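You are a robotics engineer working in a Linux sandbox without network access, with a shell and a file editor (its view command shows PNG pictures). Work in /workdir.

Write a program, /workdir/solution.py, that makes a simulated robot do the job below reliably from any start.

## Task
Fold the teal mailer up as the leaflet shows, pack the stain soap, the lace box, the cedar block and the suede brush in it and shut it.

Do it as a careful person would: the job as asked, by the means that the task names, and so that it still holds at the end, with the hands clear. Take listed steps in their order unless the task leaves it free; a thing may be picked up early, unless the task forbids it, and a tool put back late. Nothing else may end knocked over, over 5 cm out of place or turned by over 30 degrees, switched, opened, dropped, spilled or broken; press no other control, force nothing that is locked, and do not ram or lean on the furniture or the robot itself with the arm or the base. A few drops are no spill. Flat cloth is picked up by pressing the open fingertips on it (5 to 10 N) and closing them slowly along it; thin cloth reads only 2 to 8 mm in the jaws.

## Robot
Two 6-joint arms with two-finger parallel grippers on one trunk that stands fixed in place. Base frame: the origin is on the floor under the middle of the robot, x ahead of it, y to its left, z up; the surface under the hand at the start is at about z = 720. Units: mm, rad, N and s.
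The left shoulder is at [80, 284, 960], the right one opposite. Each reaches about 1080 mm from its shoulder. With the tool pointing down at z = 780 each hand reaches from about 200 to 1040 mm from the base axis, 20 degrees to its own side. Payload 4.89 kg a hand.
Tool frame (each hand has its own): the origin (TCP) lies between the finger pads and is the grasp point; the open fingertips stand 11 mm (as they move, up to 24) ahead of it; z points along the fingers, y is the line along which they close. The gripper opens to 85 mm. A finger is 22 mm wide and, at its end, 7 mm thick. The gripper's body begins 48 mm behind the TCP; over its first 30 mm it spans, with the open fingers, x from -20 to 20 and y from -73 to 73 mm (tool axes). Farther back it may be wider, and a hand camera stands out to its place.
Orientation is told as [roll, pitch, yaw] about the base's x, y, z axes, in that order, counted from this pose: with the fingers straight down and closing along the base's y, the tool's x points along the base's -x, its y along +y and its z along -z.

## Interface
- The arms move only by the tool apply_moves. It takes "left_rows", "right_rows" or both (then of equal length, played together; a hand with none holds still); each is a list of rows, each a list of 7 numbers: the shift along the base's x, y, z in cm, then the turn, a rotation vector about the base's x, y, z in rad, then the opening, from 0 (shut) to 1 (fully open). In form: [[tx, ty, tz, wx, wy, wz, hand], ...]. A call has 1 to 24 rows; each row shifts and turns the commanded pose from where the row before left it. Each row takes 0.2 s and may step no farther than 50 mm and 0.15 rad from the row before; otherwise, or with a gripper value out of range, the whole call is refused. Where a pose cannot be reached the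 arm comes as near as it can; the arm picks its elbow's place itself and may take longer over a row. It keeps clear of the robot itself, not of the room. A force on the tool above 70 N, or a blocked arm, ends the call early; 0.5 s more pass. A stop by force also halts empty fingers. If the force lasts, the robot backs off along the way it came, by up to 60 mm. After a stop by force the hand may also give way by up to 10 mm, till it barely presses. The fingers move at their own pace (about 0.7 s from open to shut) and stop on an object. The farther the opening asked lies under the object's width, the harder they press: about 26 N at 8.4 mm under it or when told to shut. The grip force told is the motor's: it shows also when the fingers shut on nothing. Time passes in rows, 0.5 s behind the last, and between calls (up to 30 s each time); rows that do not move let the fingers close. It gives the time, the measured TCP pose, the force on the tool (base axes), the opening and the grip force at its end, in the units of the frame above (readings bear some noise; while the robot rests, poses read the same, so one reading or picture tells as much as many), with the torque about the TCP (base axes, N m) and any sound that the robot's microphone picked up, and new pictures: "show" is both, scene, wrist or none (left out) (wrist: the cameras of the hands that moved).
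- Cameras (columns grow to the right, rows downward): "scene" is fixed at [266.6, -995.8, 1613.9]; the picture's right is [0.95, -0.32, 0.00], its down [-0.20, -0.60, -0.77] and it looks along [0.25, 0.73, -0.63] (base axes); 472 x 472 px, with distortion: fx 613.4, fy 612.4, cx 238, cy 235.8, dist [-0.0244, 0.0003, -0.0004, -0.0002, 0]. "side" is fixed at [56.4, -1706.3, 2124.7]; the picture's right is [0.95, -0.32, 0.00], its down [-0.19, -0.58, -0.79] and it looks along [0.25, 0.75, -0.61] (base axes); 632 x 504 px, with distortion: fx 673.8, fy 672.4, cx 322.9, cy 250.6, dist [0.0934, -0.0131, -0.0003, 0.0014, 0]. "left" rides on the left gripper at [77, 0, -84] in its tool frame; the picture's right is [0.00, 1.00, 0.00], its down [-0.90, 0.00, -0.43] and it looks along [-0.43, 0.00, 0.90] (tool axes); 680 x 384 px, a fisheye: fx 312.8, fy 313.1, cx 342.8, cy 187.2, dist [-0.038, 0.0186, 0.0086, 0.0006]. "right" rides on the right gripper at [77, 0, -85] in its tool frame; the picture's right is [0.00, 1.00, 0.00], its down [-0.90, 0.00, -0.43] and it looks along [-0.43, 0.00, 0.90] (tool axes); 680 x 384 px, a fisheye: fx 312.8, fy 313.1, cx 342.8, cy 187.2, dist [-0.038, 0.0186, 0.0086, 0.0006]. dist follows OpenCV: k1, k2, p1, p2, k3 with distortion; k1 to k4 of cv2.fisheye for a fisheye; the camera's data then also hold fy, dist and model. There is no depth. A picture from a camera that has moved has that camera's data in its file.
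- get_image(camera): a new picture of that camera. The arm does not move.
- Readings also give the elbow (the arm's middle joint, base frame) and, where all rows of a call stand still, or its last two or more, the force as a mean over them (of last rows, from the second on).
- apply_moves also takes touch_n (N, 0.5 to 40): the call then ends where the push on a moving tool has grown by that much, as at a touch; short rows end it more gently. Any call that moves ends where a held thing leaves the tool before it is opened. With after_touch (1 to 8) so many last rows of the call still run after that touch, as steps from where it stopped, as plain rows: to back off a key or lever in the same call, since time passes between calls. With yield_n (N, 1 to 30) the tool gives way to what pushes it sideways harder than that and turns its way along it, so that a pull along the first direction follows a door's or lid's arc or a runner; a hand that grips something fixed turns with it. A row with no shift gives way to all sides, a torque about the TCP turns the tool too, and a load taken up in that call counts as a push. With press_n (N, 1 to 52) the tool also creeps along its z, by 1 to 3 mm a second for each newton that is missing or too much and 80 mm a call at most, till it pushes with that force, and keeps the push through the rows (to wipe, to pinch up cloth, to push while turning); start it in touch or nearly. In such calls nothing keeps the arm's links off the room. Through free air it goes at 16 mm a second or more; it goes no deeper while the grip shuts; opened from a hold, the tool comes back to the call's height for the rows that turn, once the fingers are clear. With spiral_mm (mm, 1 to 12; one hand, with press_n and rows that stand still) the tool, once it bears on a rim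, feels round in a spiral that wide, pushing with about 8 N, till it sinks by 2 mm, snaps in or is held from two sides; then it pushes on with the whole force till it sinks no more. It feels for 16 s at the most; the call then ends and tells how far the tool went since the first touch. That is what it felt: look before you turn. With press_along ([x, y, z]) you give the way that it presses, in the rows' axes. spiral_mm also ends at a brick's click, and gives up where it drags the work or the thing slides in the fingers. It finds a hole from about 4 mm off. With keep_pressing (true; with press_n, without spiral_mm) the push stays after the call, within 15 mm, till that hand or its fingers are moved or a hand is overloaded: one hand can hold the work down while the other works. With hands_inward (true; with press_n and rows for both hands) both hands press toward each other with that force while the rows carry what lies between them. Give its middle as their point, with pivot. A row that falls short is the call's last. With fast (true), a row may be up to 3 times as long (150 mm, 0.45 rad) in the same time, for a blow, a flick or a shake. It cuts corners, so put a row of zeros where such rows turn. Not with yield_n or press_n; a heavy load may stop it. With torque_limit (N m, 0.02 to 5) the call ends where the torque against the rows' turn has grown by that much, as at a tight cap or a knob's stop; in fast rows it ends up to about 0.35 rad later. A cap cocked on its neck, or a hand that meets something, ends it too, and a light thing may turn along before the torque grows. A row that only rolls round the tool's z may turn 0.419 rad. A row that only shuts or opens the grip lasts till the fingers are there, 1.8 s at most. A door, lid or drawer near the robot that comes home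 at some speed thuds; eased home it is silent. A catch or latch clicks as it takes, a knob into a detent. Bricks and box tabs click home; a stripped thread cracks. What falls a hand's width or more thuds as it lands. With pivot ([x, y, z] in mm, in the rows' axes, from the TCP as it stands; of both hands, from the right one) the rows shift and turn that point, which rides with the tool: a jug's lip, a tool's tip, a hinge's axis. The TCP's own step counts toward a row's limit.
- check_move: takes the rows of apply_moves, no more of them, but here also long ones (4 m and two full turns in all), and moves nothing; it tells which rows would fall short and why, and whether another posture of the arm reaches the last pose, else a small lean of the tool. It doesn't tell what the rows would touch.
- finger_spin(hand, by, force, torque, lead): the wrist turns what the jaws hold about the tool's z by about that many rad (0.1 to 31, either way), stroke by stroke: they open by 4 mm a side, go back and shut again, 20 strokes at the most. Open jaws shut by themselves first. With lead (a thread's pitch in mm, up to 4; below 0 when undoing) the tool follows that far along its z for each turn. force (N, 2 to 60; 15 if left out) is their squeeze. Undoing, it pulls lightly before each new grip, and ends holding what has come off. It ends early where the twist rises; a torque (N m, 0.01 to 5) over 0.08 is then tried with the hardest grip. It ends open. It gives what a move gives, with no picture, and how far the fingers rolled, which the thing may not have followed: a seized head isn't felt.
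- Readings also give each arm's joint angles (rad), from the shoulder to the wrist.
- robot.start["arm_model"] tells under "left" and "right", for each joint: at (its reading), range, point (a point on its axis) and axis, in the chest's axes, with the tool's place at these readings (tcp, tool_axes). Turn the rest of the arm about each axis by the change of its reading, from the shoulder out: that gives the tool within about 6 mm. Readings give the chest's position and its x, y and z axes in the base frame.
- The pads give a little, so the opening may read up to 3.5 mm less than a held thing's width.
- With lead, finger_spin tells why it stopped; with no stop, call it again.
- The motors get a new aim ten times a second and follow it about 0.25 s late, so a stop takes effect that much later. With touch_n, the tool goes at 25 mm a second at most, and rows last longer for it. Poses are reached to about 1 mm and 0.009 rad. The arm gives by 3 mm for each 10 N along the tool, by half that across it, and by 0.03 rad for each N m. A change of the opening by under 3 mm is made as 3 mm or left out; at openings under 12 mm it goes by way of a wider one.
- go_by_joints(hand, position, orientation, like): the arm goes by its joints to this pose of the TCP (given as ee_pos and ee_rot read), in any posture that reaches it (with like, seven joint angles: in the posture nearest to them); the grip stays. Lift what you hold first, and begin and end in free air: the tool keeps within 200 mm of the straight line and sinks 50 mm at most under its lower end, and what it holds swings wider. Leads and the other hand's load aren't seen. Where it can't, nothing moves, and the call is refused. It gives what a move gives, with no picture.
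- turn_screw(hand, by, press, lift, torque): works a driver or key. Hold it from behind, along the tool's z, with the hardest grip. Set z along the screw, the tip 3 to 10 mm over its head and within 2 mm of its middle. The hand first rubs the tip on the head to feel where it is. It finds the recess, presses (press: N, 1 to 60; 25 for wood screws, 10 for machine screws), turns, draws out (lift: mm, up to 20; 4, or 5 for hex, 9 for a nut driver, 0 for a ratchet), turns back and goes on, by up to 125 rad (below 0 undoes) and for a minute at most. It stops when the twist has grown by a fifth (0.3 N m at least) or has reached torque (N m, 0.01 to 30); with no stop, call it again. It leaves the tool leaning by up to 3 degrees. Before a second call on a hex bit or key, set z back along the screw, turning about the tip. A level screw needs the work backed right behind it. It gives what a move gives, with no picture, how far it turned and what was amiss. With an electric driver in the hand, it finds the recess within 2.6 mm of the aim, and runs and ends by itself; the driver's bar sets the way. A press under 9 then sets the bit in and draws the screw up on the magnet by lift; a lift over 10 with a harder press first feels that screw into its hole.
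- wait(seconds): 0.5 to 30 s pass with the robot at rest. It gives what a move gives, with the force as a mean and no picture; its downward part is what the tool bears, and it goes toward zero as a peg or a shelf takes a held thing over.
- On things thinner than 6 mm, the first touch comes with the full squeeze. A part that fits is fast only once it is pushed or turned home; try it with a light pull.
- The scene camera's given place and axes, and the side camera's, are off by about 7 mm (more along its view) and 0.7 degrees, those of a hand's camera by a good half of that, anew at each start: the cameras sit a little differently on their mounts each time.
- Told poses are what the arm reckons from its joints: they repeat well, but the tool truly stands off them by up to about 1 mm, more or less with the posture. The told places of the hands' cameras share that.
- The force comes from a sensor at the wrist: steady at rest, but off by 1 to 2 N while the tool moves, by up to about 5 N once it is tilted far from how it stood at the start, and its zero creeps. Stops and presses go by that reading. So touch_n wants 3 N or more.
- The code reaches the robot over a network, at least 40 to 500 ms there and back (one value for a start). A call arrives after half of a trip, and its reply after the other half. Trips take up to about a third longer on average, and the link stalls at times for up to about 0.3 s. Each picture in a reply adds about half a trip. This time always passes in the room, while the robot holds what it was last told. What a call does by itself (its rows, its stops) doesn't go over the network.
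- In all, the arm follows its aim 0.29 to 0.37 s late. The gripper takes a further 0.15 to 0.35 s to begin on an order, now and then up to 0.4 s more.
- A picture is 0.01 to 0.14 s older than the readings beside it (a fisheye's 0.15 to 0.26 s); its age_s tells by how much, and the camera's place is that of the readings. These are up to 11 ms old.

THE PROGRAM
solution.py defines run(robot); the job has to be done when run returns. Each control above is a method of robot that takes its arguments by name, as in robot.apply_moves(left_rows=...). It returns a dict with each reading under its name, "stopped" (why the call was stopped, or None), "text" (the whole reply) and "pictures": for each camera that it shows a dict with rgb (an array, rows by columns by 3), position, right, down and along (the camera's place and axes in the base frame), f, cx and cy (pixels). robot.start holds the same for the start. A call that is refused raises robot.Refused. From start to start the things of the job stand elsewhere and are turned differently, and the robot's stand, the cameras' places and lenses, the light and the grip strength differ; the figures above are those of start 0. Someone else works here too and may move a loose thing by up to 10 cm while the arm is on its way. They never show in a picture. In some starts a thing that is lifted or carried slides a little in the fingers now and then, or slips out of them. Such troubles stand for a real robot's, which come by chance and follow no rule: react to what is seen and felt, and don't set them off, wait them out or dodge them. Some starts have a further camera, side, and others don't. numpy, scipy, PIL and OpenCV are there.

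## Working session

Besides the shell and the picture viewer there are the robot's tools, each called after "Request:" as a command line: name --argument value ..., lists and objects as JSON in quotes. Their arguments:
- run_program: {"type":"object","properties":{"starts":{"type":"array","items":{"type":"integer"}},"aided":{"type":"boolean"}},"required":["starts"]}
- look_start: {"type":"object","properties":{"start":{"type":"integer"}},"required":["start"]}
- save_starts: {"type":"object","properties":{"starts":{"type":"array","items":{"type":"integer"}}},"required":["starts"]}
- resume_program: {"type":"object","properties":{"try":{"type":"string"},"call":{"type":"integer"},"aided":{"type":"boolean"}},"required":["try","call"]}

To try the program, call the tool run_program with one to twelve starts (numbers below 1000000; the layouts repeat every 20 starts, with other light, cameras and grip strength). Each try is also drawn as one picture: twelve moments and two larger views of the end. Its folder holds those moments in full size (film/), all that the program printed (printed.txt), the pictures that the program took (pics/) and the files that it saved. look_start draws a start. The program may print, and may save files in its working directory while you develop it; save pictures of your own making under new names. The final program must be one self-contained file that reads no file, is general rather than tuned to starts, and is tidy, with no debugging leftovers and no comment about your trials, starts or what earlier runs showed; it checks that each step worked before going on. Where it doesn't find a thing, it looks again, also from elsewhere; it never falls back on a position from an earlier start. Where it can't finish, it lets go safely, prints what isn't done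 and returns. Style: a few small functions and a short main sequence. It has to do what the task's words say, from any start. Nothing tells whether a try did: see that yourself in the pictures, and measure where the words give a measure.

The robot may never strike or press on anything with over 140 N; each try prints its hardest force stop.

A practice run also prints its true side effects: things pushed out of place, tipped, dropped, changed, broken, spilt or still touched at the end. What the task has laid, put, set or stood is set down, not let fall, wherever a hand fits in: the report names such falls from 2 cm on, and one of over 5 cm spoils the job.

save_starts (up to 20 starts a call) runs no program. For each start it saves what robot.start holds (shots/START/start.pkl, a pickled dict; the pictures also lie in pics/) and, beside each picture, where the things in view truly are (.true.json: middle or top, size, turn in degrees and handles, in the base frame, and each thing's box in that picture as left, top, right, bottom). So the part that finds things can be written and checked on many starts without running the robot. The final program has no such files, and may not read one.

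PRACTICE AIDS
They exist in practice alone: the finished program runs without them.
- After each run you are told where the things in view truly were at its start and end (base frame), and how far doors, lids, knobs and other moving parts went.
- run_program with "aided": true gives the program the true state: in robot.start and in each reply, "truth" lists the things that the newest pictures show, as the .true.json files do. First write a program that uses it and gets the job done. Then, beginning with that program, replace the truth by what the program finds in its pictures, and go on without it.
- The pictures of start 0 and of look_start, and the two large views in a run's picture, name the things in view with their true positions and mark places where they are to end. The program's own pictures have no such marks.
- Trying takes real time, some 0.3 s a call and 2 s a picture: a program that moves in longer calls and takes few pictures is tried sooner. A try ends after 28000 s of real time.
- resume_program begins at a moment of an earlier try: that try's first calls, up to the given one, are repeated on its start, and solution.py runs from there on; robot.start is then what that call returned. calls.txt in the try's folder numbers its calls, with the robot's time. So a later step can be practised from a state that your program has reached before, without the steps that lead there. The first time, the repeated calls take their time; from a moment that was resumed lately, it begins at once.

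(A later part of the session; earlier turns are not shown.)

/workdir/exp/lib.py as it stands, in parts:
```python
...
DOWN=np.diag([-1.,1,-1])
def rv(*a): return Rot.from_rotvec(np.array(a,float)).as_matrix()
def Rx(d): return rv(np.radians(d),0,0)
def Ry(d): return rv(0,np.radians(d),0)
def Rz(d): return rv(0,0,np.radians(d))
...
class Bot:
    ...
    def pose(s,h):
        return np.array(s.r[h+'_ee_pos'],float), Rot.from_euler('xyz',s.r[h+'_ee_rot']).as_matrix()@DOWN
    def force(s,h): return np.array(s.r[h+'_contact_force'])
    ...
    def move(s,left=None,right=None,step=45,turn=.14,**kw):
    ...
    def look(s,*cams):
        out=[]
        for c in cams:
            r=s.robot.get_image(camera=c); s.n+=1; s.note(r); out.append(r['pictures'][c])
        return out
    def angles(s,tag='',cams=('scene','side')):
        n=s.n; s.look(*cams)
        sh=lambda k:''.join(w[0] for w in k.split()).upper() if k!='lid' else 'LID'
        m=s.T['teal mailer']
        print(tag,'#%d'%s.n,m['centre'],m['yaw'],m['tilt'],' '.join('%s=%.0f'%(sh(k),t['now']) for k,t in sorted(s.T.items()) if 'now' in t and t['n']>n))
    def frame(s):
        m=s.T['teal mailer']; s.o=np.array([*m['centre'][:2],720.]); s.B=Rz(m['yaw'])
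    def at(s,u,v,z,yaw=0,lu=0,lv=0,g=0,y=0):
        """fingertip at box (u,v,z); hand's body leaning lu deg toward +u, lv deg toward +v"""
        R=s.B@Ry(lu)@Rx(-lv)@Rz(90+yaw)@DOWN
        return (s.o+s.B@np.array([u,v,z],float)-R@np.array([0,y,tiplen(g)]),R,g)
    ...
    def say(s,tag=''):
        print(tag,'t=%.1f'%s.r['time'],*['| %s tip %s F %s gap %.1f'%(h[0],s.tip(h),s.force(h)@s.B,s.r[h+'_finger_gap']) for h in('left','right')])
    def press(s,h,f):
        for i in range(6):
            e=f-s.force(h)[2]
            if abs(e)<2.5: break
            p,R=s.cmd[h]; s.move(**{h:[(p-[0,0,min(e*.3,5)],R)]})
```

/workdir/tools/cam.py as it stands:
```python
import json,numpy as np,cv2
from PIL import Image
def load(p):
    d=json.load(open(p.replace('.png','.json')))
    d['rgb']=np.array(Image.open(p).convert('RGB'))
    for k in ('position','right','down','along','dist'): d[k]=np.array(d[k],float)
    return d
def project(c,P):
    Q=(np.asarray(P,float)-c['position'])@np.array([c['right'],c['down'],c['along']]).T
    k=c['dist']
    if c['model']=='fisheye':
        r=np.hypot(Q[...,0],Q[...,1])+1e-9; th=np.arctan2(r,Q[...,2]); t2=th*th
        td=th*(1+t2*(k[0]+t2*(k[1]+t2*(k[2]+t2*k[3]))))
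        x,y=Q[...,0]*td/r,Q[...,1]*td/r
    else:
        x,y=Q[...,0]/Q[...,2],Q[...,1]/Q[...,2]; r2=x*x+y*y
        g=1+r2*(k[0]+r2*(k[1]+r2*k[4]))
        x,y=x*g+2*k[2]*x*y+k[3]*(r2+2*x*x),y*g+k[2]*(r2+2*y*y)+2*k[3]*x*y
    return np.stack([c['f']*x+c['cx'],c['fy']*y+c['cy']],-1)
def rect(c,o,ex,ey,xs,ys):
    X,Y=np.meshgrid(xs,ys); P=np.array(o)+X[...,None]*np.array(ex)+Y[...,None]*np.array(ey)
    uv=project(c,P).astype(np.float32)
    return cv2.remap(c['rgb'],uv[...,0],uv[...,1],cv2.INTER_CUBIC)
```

Request:
run_program --starts '[7]' --aided true

```text
start 7: the program ran to its end; ended at 125 s after 113 calls; force stops 0; side effects: parcel is still touched; picture: runs/005_start7/film.png
truly, at the start (base frame, mm): teal mailer middle [464.0, 8.0, 721.0], turned -87.0 degrees; stain soap middle [722.0, 366.0, 738.0], turned 76.0 degrees; teal mailer inside top [468.0, 9.0, 723.0], turned -87.0 degrees; lace box middle [649.0, 380.0, 737.0], turned 70.0 degrees; cedar block middle [580.0, 409.0, 737.0], turned 76.0 degrees; suede brush middle [507.0, 423.0, 737.0], turned 70.0 degrees; teal mailer back wall middle [555.0, 13.0, 721.0], turned to -0.0 degrees (shut 90.0, open 0.0); teal mailer lid middle [643.0, 18.0, 721.0], turned to -0.0 degrees (shut 90.0, open 0.0); teal mailer right back ear middle [560.0, -109.0, 721.0], turned to 0.0 degrees (shut 90.0, open 0.0); teal mailer right lid wing middle [651.0, -90.0, 721.0], turned to 0.0 degrees (shut 90.0, open 0.0); goods board middle [614.0, 395.0, 724.0], turned 73.0 degrees; teal mailer left back ear middle [546.0, 135.0, 721.0], turned to 0.0 degrees (shut 90.0, open 0.0); teal mailer right outer wall middle [471.0, -119.0, 721.0], turned to 0.0 degrees (shut 90.0, open 0.0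); teal mailer left lid wing middle [638.0, 127.0, 721.0], turned to 0.0 degrees (shut 90.0, open 0.0); teal mailer tuck flap middle [728.0, 23.0, 721.0], turned to -0.0 degrees (shut 90.0, open 0.0); teal mailer left outer wall middle [457.0, 136.0, 721.0], turned to 0.0 degrees (shut 90.0, open 0.0)
truly, at the end (base frame, mm): teal mailer middle [474.0, 7.0, 722.0], turned -86.0 degrees; stain soap middle [722.0, 366.0, 738.0], turned 76.0 degrees; teal mailer inside top [478.0, 7.0, 723.0], turned -86.0 degrees; lace box middle [649.0, 380.0, 737.0], turned 70.0 degrees; cedar block middle [580.0, 409.0, 737.0], turned 76.0 degrees; suede brush middle [507.0, 423.0, 737.0], turned 70.0 degrees; teal mailer back wall middle [564.0, 13.0, 721.0], turned to 0.0 degrees (shut 90.0, open 0.0); teal mailer front wall middle [384.0, 0.0, 722.0], turned to -0.0 degrees (shut 90.0, open 0.0); teal mailer right front ear middle [393.0, -121.0, 722.0], turned to 0.0 degrees (shut 90.0, open 0.0); teal mailer right back ear middle [571.0, -109.0, 722.0], turned to 0.0 degrees (shut 90.0, open 0.0); teal mailer lid middle [653.0, 19.0, 722.0], turned to 0.1 degrees (shut 90.0, open 0.0); teal mailer left back ear middle [554.0, 135.0, 722.0], turned to 0.1 degrees (shut 90.0, open 0.0); teal mailer right outer wall middle [483.0, -120.0, 722.0], turned to 0.2 degrees (shut 90.0, open 0.0); teal mailer left outer wall middle [465.0, 134.0, 722.0], turned to 0.2 degrees (shut 90.0, open 0.0); teal mailer left front ear middle [376.0, 122.0, 722.0], turned to 0.0 degrees (shut 90.0, open 0.0); teal mailer right wall top middle [485.0, -153.0, 722.0], turned to -0.1 degrees (shut 90.0, open 0.0)
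truly, parts that move: teal mailer back wall turns from 90 (shut) to 0 (open) degrees: -0 at the start, -0 to 2.1 on the way, 0 at the end; teal mailer lid turns from 90 (shut) to 0 (open) degrees: -0 at the start, -0 to 0.1 on the way, 0.1 at the end; teal mailer right back ear turns from 90 (shut) to 0 (open) degrees: 0 at the start, 0 to 0 on the way, 0 at the end; teal mailer right lid wing turns from 90 (shut) to 0 (open) degrees: 0 at the start, 0 to 0 on the way, 0 at the end; teal mailer left back ear turns from 90 (shut) to 0 (open) degrees: 0 at the start, 0 to 0.1 on the way, 0.1 at the end; teal mailer right outer wall turns from 90 (shut) to 0 (open) degrees: 0 at the start, 0 to 0.3 on the way, 0.2 at the end; teal mailer left lid wing turns from 90 (shut) to 0 (open) degrees: 0 at the start, 0 to 0 on the way, 0 at the end; teal mailer tuck flap turns from 90 (shut) to 0 (open) degrees: -0 at the start, -0 to -0 on the way, -0 at the end
 t=6.5 | l tip [ 0.6 45.7  9.1] F [ 1.7 -0.2  0. ] gap 85.2 | r tip [  25.3 -139.9   12.5] F [-0.  -0.1 -0.1] gap 0.0
pad12 z 0.6041295321733742
edge -112 t=22.3 | l tip [ 1.1 47.4  8.2] F [-0.7 -2.3 23.6] gap 85.6 | r tip [ 25.3 -74.5   9.6] F [ 1.2 -9.   0.3] gap 85.6
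  dz 2 [ 0.6 -7.6 -1.1]
  dz 4 [ 0.  -7.1 -1.5]
  dz 6 [ 0.3 -7.5 -1.8]
  dz 9 [ 0.5 -8.  -0.9]
  dz 12 [ 0.4 -7.7 -1.4]
pad12 #21 [467.0, 8.0, 724.0] -87.0 2 BW=2 FW=5 LBE=0 LFE=0 LOW=0 LID=-0 RBE=0 RFE=0 ROW=0 RWT=-0
released #23 [467.0, 8.0, 722.0] -87.0 0 BW=0 FW=0 LBE=0 LFE=-0 LOW=0 LID=0 RBE=0 RFE=-0 ROW=0 RWT=-0
pad3 z 0.190796977374589
edge -110 t=44.4 | l tip [ 1.7 50.1  7.9] F [-0.8 -2.1 23. ] gap 86.0 | r tip [ 24.8 -71.    2.4] F [ 0.2 -7.5  0.2] gap 85.2
  dz 2 [ 0.1 -7.7 -0.8]
  dz 4 [-0.6 -7.1 -1.4]
  dz 6 [-0.9 -6.8 -1.2]
  dz 9 [ 1.4 -7.1 -1.7]
  dz 12 [-1.1 -7.2 -1.6]
pad3 #42 [470.0, 8.0, 724.0] -86.0 2 BW=2 FW=5 LBE=0 LFE=-0 LOW=0 LID=-0 RBE=0 RFE=-0 ROW=0 RWT=-0
released #44 [470.0, 8.0, 722.0] -86.0 0 BW=0 FW=0 LBE=0 LFE=-0 LOW=0 LID=0 RBE=0 RFE=-0 ROW=0 RWT=-0
back0 z -0.10000000000002274
edge -106 t=68.6 | l tip [ 2.5 52.5  7.9] F [-0.8 -3.  22. ] gap 86.0 | r tip [  25.4 -116.5    0.3] F [ 1.4 -8.6  1.1] gap 0.0
  dz 2 [ 0.3 -8.2 -0.8]
  dz 4 [ 0.8 -8.9 -1.1]
  dz 6 [ 1.3 -7.4 -0.7]
  dz 9 [ 1.3 -7.9 -1.1]
  dz 12 [ 1.3 -8.4 -1. ]
back0 #65 [473.0, 7.0, 723.0] -86.0 2 BW=2 FW=5 LBE=0 LFE=0 LOW=0 LID=-0 RBE=0 RFE=0 ROW=0 RWT=-0
released #67 [473.0, 7.0, 722.0] -86.0 0 BW=-0 FW=0 LBE=0 LFE=-0 LOW=0 LID=0 RBE=0 RFE=-0 ROW=0 RWT=-0
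back6 z 1.0631737540351196
edge -106 t=92.2 | l tip [ 3.1 53.8  7.8] F [-2.4 -6.8 24.5] gap 86.0 | r tip [  24.6 -113.6    2.4] F [ 0.5 -1.9  2.6] gap 0.0
  dz 2 [ 0.2 -0.  -0.7]
  dz 4 [ 0.3 -0.2 -1.1]
  dz 6 [ 0.3 -0.2 -1. ]
  dz 9 [-0.3  0.1 -0.8]
  dz 12 [-0.2 -0.7 -0.5]
back6 #88 [473.0, 7.0, 722.0] -86.0 0 BW=0 FW=-0 LBE=0 LFE=0 LOW=0 LID=0 RBE=0 RFE=0 ROW=0 RWT=-0
released #90 [473.0, 7.0, 722.0] -86.0 0 BW=0 FW=-0 LBE=0 LFE=0 LOW=0 LID=0 RBE=0 RFE=0 ROW=0 RWT=-0
side15 z -0.2664336497977047
edge -106 t=118.0 | l tip [ 3.2 54.8  8. ] F [-2.5 -6.8 24.3] gap 86.0 | r tip [  24.9 -118.2    1.7] F [ 0.1 -4.   4.8] gap 0.0
  dz 2 [-0.3 -0.4 -1. ]
  dz 4 [-0.1 -0.4 -0.9]
  dz 6 [-0.  -0.5 -1.1]
  dz 9 [ 0.3 -0.2 -1.3]
  dz 12 [ 0.2 -0.1 -1. ]
side15 #111 [474.0, 7.0, 722.0] -86.0 0 BW=0 FW=-0 LBE=0 LFE=0 LOW=0 LID=0 RBE=0 RFE=0 ROW=0 RWT=-0
released #113 [474.0, 7.0, 722.0] -86.0 0 BW=0 FW=-0 LBE=0 LFE=0 LOW=0 LID=0 RBE=0 RFE=0 ROW=0 RWT=-0
```

```bash
cd /workdir; cat $(ls -d runs/* | tail -1)/printed.txt
```

```text
touch t=6.5 | l tip [ 0.6 45.7  9.1] F [ 1.7 -0.2  0. ] gap 85.2 | r tip [  25.3 -139.9   12.5] F [-0.  -0.1 -0.1] gap 0.0
pad12 z 0.6041295321733742
edge -112 t=22.3 | l tip [ 1.1 47.4  8.2] F [-0.7 -2.3 23.6] gap 85.6 | r tip [ 25.3 -74.5   9.6] F [ 1.2 -9.   0.3] gap 85.6
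  dz 2 [ 0.6 -7.6 -1.1]
  dz 4 [ 0.  -7.1 -1.5]
  dz 6 [ 0.3 -7.5 -1.8]
  dz 9 [ 0.5 -8.  -0.9]
  dz 12 [ 0.4 -7.7 -1.4]
pad12 #21 [467.0, 8.0, 724.0] -87.0 2 BW=2 FW=5 LBE=0 LFE=0 LOW=0 LID=-0 RBE=0 RFE=0 ROW=0 RWT=-0
released #23 [467.0, 8.0, 722.0] -87.0 0 BW=0 FW=0 LBE=0 LFE=-0 LOW=0 LID=0 RBE=0 RFE=-0 ROW=0 RWT=-0
pad3 z 0.190796977374589
edge -110 t=44.4 | l tip [ 1.7 50.1  7.9] F [-0.8 -2.1 23. ] gap 86.0 | r tip [ 24.8 -71.    2.4] F [ 0.2 -7.5  0.2] gap 85.2
  dz 2 [ 0.1 -7.7 -0.8]
  dz 4 [-0.6 -7.1 -1.4]
  dz 6 [-0.9 -6.8 -1.2]
  dz 9 [ 1.4 -7.1 -1.7]
  dz 12 [-1.1 -7.2 -1.6]
pad3 #42 [470.0, 8.0, 724.0] -86.0 2 BW=2 FW=5 LBE=0 LFE=-0 LOW=0 LID=-0 RBE=0 RFE=-0 ROW=0 RWT=-0
released #44 [470.0, 8.0, 722.0] -86.0 0 BW=0 FW=0 LBE=0 LFE=-0 LOW=0 LID=0 RBE=0 RFE=-0 ROW=0 RWT=-0
back0 z -0.10000000000002274
edge -106 t=68.6 | l tip [ 2.5 52.5  7.9] F [-0.8 -3.  22. ] gap 86.0 | r tip [  25.4 -116.5    0.3] F [ 1.4 -8.6  1.1] gap 0.0
  dz 2 [ 0.3 -8.2 -0.8]
  dz 4 [ 0.8 -8.9 -1.1]
  dz 6 [ 1.3 -7.4 -0.7]
  dz 9 [ 1.3 -7.9 -1.1]
  dz 12 [ 1.3 -8.4 -1. ]
back0 #65 [473.0, 7.0, 723.0] -86.0 2 BW=2 FW=5 LBE=0 LFE=0 LOW=0 LID=-0 RBE=0 RFE=0 ROW=0 RWT=-0
released #67 [473.0, 7.0, 722.0] -86.0 0 BW=-0 FW=0 LBE=0 LFE=-0 LOW=0 LID=0 RBE=0 RFE=-0 ROW=0 RWT=-0
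back6 z 1.0631737540351196
edge -106 t=92.2 | l tip [ 3.1 53.8  7.8] F [-2.4 -6.8 24.5] gap 86.0 | r tip [  24.6 -113.6    2.4] F [ 0.5 -1.9  2.6] gap 0.0
  dz 2 [ 0.2 -0.  -0.7]
  dz 4 [ 0.3 -0.2 -1.1]
  dz 6 [ 0.3 -0.2 -1. ]
  dz 9 [-0.3  0.1 -0.8]
  dz 12 [-0.2 -0.7 -0.5]
back6 #88 [473.0, 7.0, 722.0] -86.0 0 BW=0 FW=-0 LBE=0 LFE=0 LOW=0 LID=0 RBE=0 RFE=0 ROW=0 RWT=-0
released #90 [473.0, 7.0, 722.0] -86.0 0 BW=0 FW=-0 LBE=0 LFE=0 LOW=0 LID=0 RBE=0 RFE=0 ROW=0 RWT=-0
side15 z -0.2664336497977047
edge -106 t=118.0 | l tip [ 3.2 54.8  8. ] F [-2.5 -6.8 24.3] gap 86.0 | r tip [  24.9 -118.2    1.7] F [ 0.1 -4.   4.8] gap 0.0
  dz 2 [-0.3 -0.4 -1. ]
  dz 4 [-0.1 -0.4 -0.9]
  dz 6 [-0.  -0.5 -1.1]
  dz 9 [ 0.3 -0.2 -1.3]
  dz 12 [ 0.2 -0.1 -1. ]
side15 #111 [474.0, 7.0, 722.0] -86.0 0 BW=0 FW=-0 LBE=0 LFE=0 LOW=0 LID=0 RBE=0 RFE=0 ROW=0 RWT=-0
released #113 [474.0, 7.0, 722.0] -86.0 0 BW=0 FW=-0 LBE=0 LFE=0 LOW=0 LID=0 RBE=0 RFE=0 ROW=0 RWT=-0
```

```bash
cd /workdir; cat > exp/e3.py <<'E'
def run(robot):
    b=Bot(robot); b.frame(); at=b.at
    g=.4
    A=lambda v,z,lv=-12,g=g:at(25,v,z,yaw=90,lv=lv,g=g,y=42.5*g)
    b.move(left=[at(0,20,150,lv=40,g=1)],right=[A(-135,100)])
    b.move(left=[at(0,20,14,lv=40,g=1)],right=[A(-135,10)])
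    r=b.move(left=[at(0,20,-5,lv=40,g=1)],touch_n=4); b.say('touch')
    b.press('left',25)
    b.move(right=[A(-130,2.2),A(-120,2.2)])
    for v in np.arange(-118,-105,2.):
        b.move(right=[A(v,2.2)])
        if (b.force('right')@b.B)[1]<-5: break
    b.say('edge %.0f'%v)
    rad=-61.5-v
    for a in (5,10,15,20,30,40,50):
        q=np.radians(a)
        b.move(right=[A(-61.5-rad*np.cos(q),2.2+min(56,rad+1)*np.sin(q))],step=5); b.say('arc %d'%a)
        if a in (10,30,50): b.angles('',('right',))
    def P(a,r=45,g=g):
        q=np.radians(a); return A(-61.5-r*np.cos(q)-1.5*np.sin(q),1.5+r*np.sin(q)-1.5*np.cos(q),g=g)
    for a in (60,75,90,105,120,135,150,165):
        b.move(right=[P(x) for x in range(50,a+1,5)]); b.say('fold %d'%a); b.angles('held',('right',))
        b.move(right=[P(x) for x in range(a,20,-10)]); b.angles('free',('right',))
        if a in(90,135):
            robot.wait(seconds=20); b.angles('later',('right',))
            b.move(right=[P(x) for x in range(30,a+1,5)]); robot.wait(seconds=20); b.r=robot.wait(seconds=1); b.say('after hold'); 
            b.move(right=[P(x) for x in range(a,20,-10)]); b.angles('free2',('right',))
E
./mk e3
```

```text
(no output)
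```

Request:
run_program --starts '[7]' --aided true

```text
start 7: the program ran to its end; ended at 185 s after 69 calls; force stops 0; side effects: parcel is still touched; picture: runs/006_start7/film.png
truly, at the start (base frame, mm): teal mailer middle [464.0, 8.0, 721.0], turned -87.0 degrees; stain soap middle [722.0, 366.0, 738.0], turned 76.0 degrees; teal mailer inside top [468.0, 9.0, 723.0], turned -87.0 degrees; lace box middle [649.0, 380.0, 737.0], turned 70.0 degrees; cedar block middle [580.0, 409.0, 737.0], turned 76.0 degrees; suede brush middle [507.0, 423.0, 737.0], turned 70.0 degrees; teal mailer back wall middle [555.0, 13.0, 721.0], turned to -0.0 degrees (shut 90.0, open 0.0); teal mailer lid middle [643.0, 18.0, 721.0], turned to -0.0 degrees (shut 90.0, open 0.0); teal mailer right back ear middle [560.0, -109.0, 721.0], turned to 0.0 degrees (shut 90.0, open 0.0); teal mailer right lid wing middle [651.0, -90.0, 721.0], turned to 0.0 degrees (shut 90.0, open 0.0); goods board middle [614.0, 395.0, 724.0], turned 73.0 degrees; teal mailer left back ear middle [546.0, 135.0, 721.0], turned to 0.0 degrees (shut 90.0, open 0.0); teal mailer right outer wall middle [471.0, -119.0, 721.0], turned to 0.0 degrees (shut 90.0, open 0.0); teal mailer left lid wing middle [638.0, 127.0, 721.0], turned to 0.0 degrees (shut 90.0, open 0.0); teal mailer tuck flap middle [728.0, 23.0, 721.0], turned to -0.0 degrees (shut 90.0, open 0.0); teal mailer left outer wall middle [457.0, 136.0, 721.0], turned to 0.0 degrees (shut 90.0, open 0.0)
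truly, at the end (base frame, mm): teal mailer middle [465.0, 8.0, 721.0], turned -87.0 degrees; stain soap middle [722.0, 366.0, 738.0], turned 76.0 degrees; teal mailer inside top [469.0, 8.0, 723.0], turned -87.0 degrees; lace box middle [649.0, 380.0, 737.0], turned 70.0 degrees; cedar block middle [580.0, 409.0, 737.0], turned 76.0 degrees; suede brush middle [507.0, 423.0, 737.0], turned 70.0 degrees; teal mailer front wall middle [375.0, 3.0, 721.0], turned to -0.0 degrees (shut 90.0, open 0.0); teal mailer back wall middle [556.0, 13.0, 721.0], turned to 0.0 degrees (shut 90.0, open 0.0); teal mailer right front ear middle [383.0, -119.0, 721.0], turned to 0.0 degrees (shut 90.0, open 0.0); teal mailer right outer wall middle [472.0, -119.0, 721.0], turned to 0.0 degrees (shut 90.0, open 0.0); teal mailer left outer wall middle [458.0, 135.0, 721.0], turned to 0.0 degrees (shut 90.0, open 0.0); teal mailer right back ear middle [561.0, -109.0, 721.0], turned to 0.0 degrees (shut 90.0, open 0.0); teal mailer left back ear middle [547.0, 135.0, 721.0], turned to 0.0 degrees (shut 90.0, open 0.0); teal mailer left front ear middle [369.0, 125.0, 721.0], turned to 0.0 degrees (shut 90.0, open 0.0); teal mailer lid middle [644.0, 18.0, 721.0], turned to -0.0 degrees (shut 90.0, open 0.0); teal mailer right wall top middle [474.0, -152.0, 722.0], turned to -0.0 degrees (shut 90.0, open 0.0)
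truly, parts that move: teal mailer back wall turns from 90 (shut) to 0 (open) degrees: -0 at the start, -0 to -0 on the way, 0 at the end; teal mailer lid turns from 90 (shut) to 0 (open) degrees: -0 at the start, -0 to -0 on the way, -0 at the end; teal mailer right back ear turns from 90 (shut) to 0 (open) degrees: 0 at the start, 0 to 0 on the way, 0 at the end; teal mailer right lid wing turns from 90 (shut) to 0 (open) degrees: 0 at the start, 0 to 0 on the way, 0 at the end; teal mailer left back ear turns from 90 (shut) to 0 (open) degrees: 0 at the start, 0 to 0 on the way, 0 at the end; teal mailer right outer wall turns from 90 (shut) to 0 (open) degrees: 0 at the start, 0 to 0 on the way, 0 at the end; teal mailer left lid wing turns from 90 (shut) to 0 (open) degrees: 0 at the start, 0 to 0 on the way, 0 at the end; teal mailer tuck flap turns from 90 (shut) to 0 (open) degrees: -0 at the start, -0 to -0 on the way, -0 at the end
2 -47.4  49.7] F [-0.  -0.6 -1. ] gap 34.0
held #33 [464.0, 8.0, 721.0] -87.0 0 BW=0 FW=-0 LBE=0 LOW=0 LWT=-0 LID=-0 RBE=0 RFE=0 ROW=0 RWT=-0
free #35 [464.0, 8.0, 721.0] -87.0 0 BW=0 FW=-0 LBE=0 LFE=0 LOW=0 LID=-0 RBE=0 RFE=0 ROW=0 RWT=-0
later #36 [465.0, 8.0, 721.0] -87.0 0 BW=0 FW=-0 LBE=0 LFE=0 LOW=0 LID=-0 RBE=0 RFE=0 ROW=0 RWT=-0
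after hold t=88.2 | l tip [ 0.9 20.7  9.2] F [ 0.2 -4.  22. ] gap 85.6 | r tip [ 24.8 -47.7  50.2] F [-0.4 -0.1 -0.7] gap 34.0
free2 #39 [465.0, 8.0, 721.0] -87.0 0 BW=0 FW=-0 LBE=0 LFE=0 LOW=0 LID=-0 RBE=0 RFE=0 ROW=0 RWT=-0
fold 105 t=94.0 | l tip [ 0.9 20.7  9.2] F [ 0.5 -4.2 22.4] gap 85.6 | r tip [ 25.  -36.2  48.6] F [ 0.2 -0.3 -0.9] gap 34.0
held #41 [465.0, 8.0, 721.0] -87.0 0 BW=0 FW=-0 LBE=0 LOW=0 LWT=-0 LID=-0 RBE=0 RFE=0 ROW=0 RWT=-0
free #43 [465.0, 8.0, 721.0] -87.0 0 BW=0 FW=-0 LBE=0 LFE=0 LOW=0 LID=-0 RBE=0 RFE=0 ROW=0 RWT=-0
fold 120 t=101.2 | l tip [ 0.9 20.9  9.2] F [ 1.  -2.9 21.6] gap 85.6 | r tip [ 24.1 -25.6  45.2] F [-0.1 -3.2  0.1] gap 34.0
held #45 [465.0, 8.0, 721.0] -87.0 0 BW=0 FW=-0 LBE=0 LOW=0 LWT=-0 LID=-0 RBE=0 RFE=0 ROW=0 RWT=-0
free #47 [465.0, 8.0, 721.0] -87.0 0 BW=0 FW=-0 LBE=0 LFE=0 LOW=0 LID=-0 RBE=0 RFE=0 ROW=0 RWT=-0
fold 135 t=109.2 | l tip [ 0.5 21.   9.2] F [ 0.1 -2.8 21.4] gap 85.6 | r tip [ 24.8 -15.3  38. ] F [ 2.7 -1.9 -0.7] gap 34.0
held #49 [465.0, 8.0, 721.0] -87.0 0 BW=0 FW=-0 LBE=0 LOW=0 LWT=-0 LID=-0 RBE=0 RFE=0 ROW=0 RWT=-0
free #51 [465.0, 8.0, 721.0] -87.0 0 BW=0 FW=-0 LBE=0 LFE=0 LOW=0 LID=-0 RBE=0 RFE=0 ROW=0 RWT=-0
later #52 [465.0, 8.0, 721.0] -87.0 0 BW=0 FW=-0 LBE=0 LFE=0 LOW=0 LID=-0 RBE=0 RFE=0 ROW=0 RWT=-0
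after hold t=161.9 | l tip [ 0.3 21.3  9.3] F [-1.6 -2.7 21.7] gap 85.6 | r tip [ 24.6 -15.1  37.4] F [ 1.6 -1.  -0.4] gap 34.0
free2 #55 [465.0, 8.0, 721.0] -87.0 0 BW=0 FW=-0 LBE=0 LFE=0 LOW=0 LID=-0 RBE=0 RFE=0 ROW=0 RWT=-0
fold 150 t=170.6 | l tip [ 0.2 21.4  9.3] F [-1.4 -2.7 21.6] gap 85.6 | r tip [24.8 -8.1 28.8] F [ 1.9 -1.5 -0.4] gap 34.0
held #57 [465.0, 8.0, 721.0] -87.0 0 BW=0 FW=-0 LBE=0 LOW=0 LWT=-0 LID=-0 RBE=0 RFE=-0 ROW=0 RWT=-0
free #59 [465.0, 8.0, 721.0] -87.0 0 BW=0 FW=-0 LBE=0 LFE=0 LOW=0 LID=-0 RBE=0 RFE=0 ROW=0 RWT=-0
fold 165 t=180.4 | l tip [ 0.5 21.4  9.2] F [-0.9 -2.6 21.9] gap 85.6 | r tip [24.  -3.6 17.5] F [-0.1 -0.5 -0.6] gap 34.0
held #61 [465.0, 8.0, 721.0] -87.0 0 BW=0 FW=-0 LBE=0 LOW=0 LWT=-0 LID=-0 RBE=0 RFE=0 ROW=0 RWT=-0
free #63 [465.0, 8.0, 721.0] -87.0 0 BW=0 FW=-0 LBE=0 LFE=0 LOW=0 LID=-0 RBE=0 RFE=0 ROW=0 RWT=-0
```

```bash
cd /workdir; head -c 3000 $(ls -d runs/* | tail -1)/printed.txt
```

```text
touch t=6.7 | l tip [ 0.2 20.  10. ] F [ 2.  -0.6  0.1] gap 85.2 | r tip [  25.6 -118.2   13.6] F [ 0.1 -0.4 -0.6] gap 34.0
edge -106 t=17.9 | l tip [ 0.4 20.1  9.3] F [-0.9 -5.5 22.3] gap 85.6 | r tip [ 24.4 -91.6   7.7] F [ 1.6 -4.6  7.4] gap 34.8
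arc 5 t=19.0 | l tip [ 0.4 20.1  9.3] F [-0.9 -5.8 22.4] gap 85.6 | r tip [ 25.2 -89.2  10. ] F [-0.2  0.1 -0.6] gap 34.0
arc 10 t=20.1 | l tip [ 0.4 20.1  9.3] F [-0.9 -6.  22.7] gap 85.6 | r tip [ 25.2 -88.8  13.9] F [ 0.3 -0.3 -0.7] gap 34.0
 #16 [464.0, 8.0, 721.0] -87.0 0 BW=0 FW=-0 LBE=0 LFE=0 LOW=0 LID=-0 RBE=0 RFE=0 ROW=0 RWT=-0
arc 15 t=21.6 | l tip [ 0.4 20.1  9.3] F [-0.8 -6.  23. ] gap 85.6 | r tip [ 25.4 -88.3  18. ] F [ 0.2 -0.2 -1.3] gap 34.0
arc 20 t=22.6 | l tip [ 0.4 20.1  9.3] F [-0.9 -5.6 22.4] gap 85.6 | r tip [ 25.  -87.4  21.1] F [ 0.4 -0.5 -0.8] gap 34.0
arc 30 t=23.9 | l tip [ 0.4 20.1  9.3] F [-0.9 -5.5 22.4] gap 85.6 | r tip [ 24.9 -84.1  28.3] F [ 0.7 -0.5 -0.3] gap 34.0
 #20 [464.0, 8.0, 721.0] -87.0 0 BW=0 FW=-0 LBE=0 LFE=0 LOW=0 LID=-0 RBE=0 RFE=0 ROW=0 RWT=-0
arc 40 t=25.5 | l tip [ 0.4 20.1  9.3] F [-0.9 -5.6 22.5] gap 85.6 | r tip [ 25.2 -79.9  35. ] F [-0.2 -0.3 -0.9] gap 34.0
arc 50 t=26.8 | l tip [ 0.4 20.1  9.3] F [-0.7 -5.4 22.4] gap 85.6 | r tip [ 24.9 -74.   40.7] F [ 0.1 -0.4 -0.5] gap 34.0
 #23 [464.0, 8.0, 721.0] -87.0 0 BW=0 FW=-0 LBE=0 LFE=0 LOW=0 LID=-0 RBE=0 RFE=0 ROW=0 RWT=-0
fold 60 t=28.8 | l tip [ 0.5 20.3  9.3] F [-0.4 -5.7 22.6] gap 85.6 | r tip [ 24.9 -69.8  43. ] F [ 0.5 -0.  -0.6] gap 34.0
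held #25 [464.0, 8.0, 721.0] -87.0 0 BW=0 FW=-0 LBE=0 LFE=0 LOW=0 LID=-0 RBE=0 RFE=0 ROW=0 RWT=-0
free #27 [464.0, 8.0, 721.0] -87.0 0 BW=0 FW=-0 LBE=0 LFE=0 LOW=0 LID=-0 RBE=0 RFE=0 ROW=0 RWT=-0
fold 75 t=33.1 | l tip [ 0.5 20.3  9.2] F [-0.5 -5.6 22.2] gap 85.6 | r tip [ 24.7 -59.2  48.4] F [-0.3 -0.2 -0.7] gap 34.0
held #29 [464.0, 8.0, 721.0] -87.0 0 BW=0 FW=-0 LBE=0 LOW=0 LWT=-0 LID=-0 RBE=0 RFE=0 ROW=0 RWT=-0
free #31 [464.0, 8.0, 721.0] -87.0 0 BW=0 FW=-0 LBE=0 LFE=0 LOW=0 LID=-0 RBE=0 RFE=0 ROW=0 RWT=-0
fold 90 t=38.5 | l tip [ 0.5 20.4  9.2] F [-0.7 -5.2 22.3] gap 85.6 | r tip [ 25.2 -47.4  49.7] F [-0.  -0.6 -1. ] gap 34.0
held #33 [464.0, 8.0, 721.0] -87.0 0 BW=0 FW=-0 LBE=0 LOW=0 LWT=-0 LID=-0 RBE=0 RFE=0 ROW=0 RWT=-0
free #35 [464.0, 8.0, 721.0] -87.0 0 BW=0 FW=-0 LBE=0 LFE=0 LOW=0 LID=-0 RBE=0 RFE=0 ROW=0 RWT=-0
later #36 [465.0, 8.0, 721.0] -87.0 0 BW=0 FW=-0 LBE=0 LFE=0 LOW=0 LID=-0 RBE=0 RFE=0 ROW=0 RWT=-0
after hold t=88.2 | l tip [ 0.9 20.7  9.2] F [ 0.2 -4.  22. ] gap 85.6 | r tip [ 24.8 -47.7  50.2] F [-0.4 -0.1 -0.7] gap 34.0
free2 #39 [465.0, 8.0, 721.0] -87.0 0 BW=0 FW=-0 LBE=0 LFE=0 LOW=0 LID=-0 RBE=0 RFE=0 ROW=0 RWT=-0
fold 105 t=94.0 | l tip [ 0.9 20.7  9.2] F [ 0.5 -4.2 22.4] gap 85.6 | r tip [ 25.  -36.2  48.6] F [ 0.2 -0.3 -0.9] gap 34.0
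held #41 [465.0, 8.0, 721.0] -87.0 0 BW=0 FW=-0 LBE=0 LOW=0 LWT=-0 LID=-0 RBE=0 RFE=0 ROW=0 RWT=-0
free #43 [465.0, 8.0, 721.0] -87.0 0 BW=0 FW=-0 LBE=0 LFE=0 LOW=0 LID=-0 RBE=0 RFE=0 ROW=0 RWT=-0
```

```bash
cd /workdir; cat > exp/e4.py <<'E'
def run(robot):
    b=Bot(robot)
    P=np.array([500,-150,950.])
    # left camera looks along -y at the right hand
    RL=Rx(-90)@Ry(0)@DOWN
    RL=RL@rv(0,0.444,0)
    print(RL, RL@np.array([-.43,0,.9]))
    cam=P+[0,330,70]
    b.move(left=[(cam-RL@np.array([77,0,-84.]),RL,1)],right=[(P,DOWN,1)])
    print(b.r['text'])
    for yaw,g in ((0,1),(0,0),(90,0),(90,.4),(90,1),(-90,1)):
        b.move(right=[(P,Rz(yaw)@DOWN,g)]*4); b.look('left'); print(b.n,b.pose('right'))
E
./mk e4
```

```text
(no output)
```

Request:
run_program --starts '[7]'

```text
start 7: the program ran to its end; ended at 25 s after 14 calls; force stops 0; side effects: none; picture: runs/007_start7/film.png
truly, at the start (base frame, mm): teal mailer middle [464.0, 8.0, 721.0], turned -87.0 degrees; stain soap middle [722.0, 366.0, 738.0], turned 76.0 degrees; teal mailer inside top [468.0, 9.0, 723.0], turned -87.0 degrees; lace box middle [649.0, 380.0, 737.0], turned 70.0 degrees; cedar block middle [580.0, 409.0, 737.0], turned 76.0 degrees; suede brush middle [507.0, 423.0, 737.0], turned 70.0 degrees; teal mailer back wall middle [555.0, 13.0, 721.0], turned to -0.0 degrees (shut 90.0, open 0.0); teal mailer lid middle [643.0, 18.0, 721.0], turned to -0.0 degrees (shut 90.0, open 0.0); teal mailer right back ear middle [560.0, -109.0, 721.0], turned to 0.0 degrees (shut 90.0, open 0.0); teal mailer right lid wing middle [651.0, -90.0, 721.0], turned to 0.0 degrees (shut 90.0, open 0.0); goods board middle [614.0, 395.0, 724.0], turned 73.0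 degrees; teal mailer left back ear middle [546.0, 135.0, 721.0], turned to 0.0 degrees (shut 90.0, open 0.0); teal mailer right outer wall middle [471.0, -119.0, 721.0], turned to 0.0 degrees (shut 90.0, open 0.0); teal mailer left lid wing middle [638.0, 127.0, 721.0], turned to 0.0 degrees (shut 90.0, open 0.0); teal mailer tuck flap middle [728.0, 23.0, 721.0], turned to -0.0 degrees (shut 90.0, open 0.0); teal mailer left outer wall middle [457.0, 136.0, 721.0], turned to 0.0 degrees (shut 90.0, open 0.0)
truly, at the end (base frame, mm): teal mailer middle [464.0, 8.0, 721.0], turned -87.0 degrees; stain soap middle [722.0, 366.0, 738.0], turned 76.0 degrees; teal mailer inside top [468.0, 9.0, 723.0], turned -87.0 degrees; lace box middle [649.0, 380.0, 737.0], turned 70.0 degrees; cedar block middle [580.0, 409.0, 737.0], turned 76.0 degrees; suede brush middle [507.0, 423.0, 737.0], turned 70.0 degrees; teal mailer right wall top middle [473.0, -151.0, 721.0], turned to 0.0 degrees (shut 90.0, open 0.0); teal mailer right inner wall middle [475.0, -183.0, 721.0], turned to 0.0 degrees (shut 90.0, open 0.0); teal mailer right outer wall middle [471.0, -119.0, 721.0], turned to 0.0 degrees (shut 90.0, open 0.0); teal mailer right back ear middle [560.0, -109.0, 721.0], turned to 0.0 degrees (shut 90.0, open 0.0); teal mailer right front ear middle [382.0, -119.0, 721.0], turned to -0.0 degrees (shut 90.0, open 0.0); teal mailer right lid wing middle [651.0, -90.0, 721.0], turned to 0.0 degrees (shut 90.0, open 0.0); teal mailer back wall middle [555.0, 13.0, 721.0], turned to -0.0 degrees (shut 90.0, open 0.0); teal mailer front wall middle [374.0, 3.0, 721.0], turned to 0.0 degrees (shut 90.0, open 0.0); teal mailer left back ear middle [546.0, 135.0, 721.0], turned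 to 0.0 degrees (shut 90.0, open 0.0); teal mailer left outer wall middle [457.0, 136.0, 721.0], turned to 0.0 degrees (shut 90.0, open 0.0)
truly, parts that move: teal mailer back wall turns from 90 (shut) to 0 (open) degrees: -0 at the start, -0 to -0 on the way, -0 at the end; teal mailer lid turns from 90 (shut) to 0 (open) degrees: -0 at the start, -0 to -0 on the way, -0 at the end; teal mailer right back ear turns from 90 (shut) to 0 (open) degrees: 0 at the start, 0 to 0 on the way, 0 at the end; teal mailer right lid wing turns from 90 (shut) to 0 (open) degrees: 0 at the start, 0 to 0 on the way, 0 at the end; teal mailer left back ear turns from 90 (shut) to 0 (open) degrees: 0 at the start, 0 to 0 on the way, 0 at the end; teal mailer right outer wall turns from 90 (shut) to 0 (open) degrees: 0 at the start, 0 to 0 on the way, 0 at the end; teal mailer left lid wing turns from 90 (shut) to 0 (open) degrees: 0 at the start, 0 to 0 on the way, 0 at the end; teal mailer tuck flap turns from 90 (shut) to 0 (open) degrees: -0 at the start, -0 to -0 on the way, -0 at the end
[[-0.9  0.  -0.4]
 [ 0.4  0.  -0.9]
 [ 0.  -1.  -0. ]] [ 0. -1. -0.]
time: 3.3
left_ee_pos: [533.1, 71.1, 1020.2]
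left_ee_rot: [-1.569, 0.0, -0.443]
left_contact_force: [-0.3, -2.7, 0.8]
left_moment: [0.12, -0.03, -0.06]
left_finger_gap: 85.2
left_gripper_force: 0.0
left_joint angles: [-0.007, 0.585, 0.0, 1.503, 0.522, 0.449, -1.566]
left_elbow: [294.9, 415.0, 1313.9]
right_ee_pos: [499.9, -150.7, 949.9]
right_ee_rot: [0.002, -0.002, 0.0]
right_contact_force: [0.4, 0.0, -0.1]
right_moment: [-0.02, 0.07, 0.03]
right_finger_gap: 85.2
right_gripper_force: 0.1
right_joint angles: [0.286, 0.129, 0.0, 1.948, 2.077, 1.571, 0.286]
right_elbow: [110.2, -397.8, 1380.9]
left joints allow a turn about the tool's z of: [1.396, -4.538]
right joints allow a turn about the tool's z of: [2.618, -3.316]
chest position: [0.1, -0.1, 960.1]
chest axes: [[1.0, -0.0002, 0.0], [0.0002, 1.0, 0.0001], [0.0, -0.0001, 1.0]]
3 (array([ 499.5, -150.3,  949.8]), array([[-1.,  0.,  0.],
       [ 0.,  1.,  0.],
       [-0.,  0., -1.]]))
5 (array([ 499.5, -150.2,  949.8]), array([[-1.,  0.,  0.],
       [ 0.,  1.,  0.],
       [-0.,  0., -1.]]))
7 (array([ 499.3, -150.2,  949.8]), array([[ 0., -1., -0.],
       [-1., -0.,  0.],
       [-0.,  0., -1.]]))
9 (array([ 499.3, -150.2,  949.8]), array([[ 0., -1., -0.],
       [-1., -0.,  0.],
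       [-0.,  0., -1.]]))
11 (array([ 499.3, -150.2,  949.8]), array([[ 0., -1., -0.],
       [-1., -0.,  0.],
       [-0.,  0., -1.]]))
14 (array([ 499.2, -150.2,  949.8]), array([[-0.,  1., -0.],
       [ 1.,  0., -0.],
       [-0., -0., -1.]]))
```

```bash
cd /workdir; D=$(ls -d runs/* | tail -1); ls $D/pics | grep left.png; cat > /tmp/a.py <<'E'
import sys,glob; sys.path.insert(0,'tools')
from cam import *
fs=sorted(glob.glob(sys.argv[1]+'/pics/*_left.png'))[1:]
xs=np.arange(-130,130,.4);ys=np.arange(260,-40,-.4)
outs=[]
for f in fs:
    c=load(f)
    im=rect(c,[500,-150,950],[1,0,0],[0,0,1],xs,ys)
    for x in range(-120,130,20):
        cv2.putText(im,str(x),(int((x+130)*2.5)-8,12),0,.35,(255,0,0))
        for y in range(-20,260,20): cv2.circle(im,(int((x+130)*2.5),int((260-y)*2.5)),1,(255,0,0),-1)
    for y in range(-20,260,20): cv2.putText(im,str(y),(0,int((260-y)*2.5)+3),0,.35,(255,0,0))
    outs.append((255*(im/255.)**.6).astype(np.uint8))
Image.fromarray(np.vstack([np.hstack(outs[:3]),np.hstack(outs[3:6])])).save('out/m.png')
E
python3 /tmp/a.py $D
```

```text
000_left.png
003_left.png
006_left.png
009_left.png
011_left.png
014_left.png
018_left.png
```

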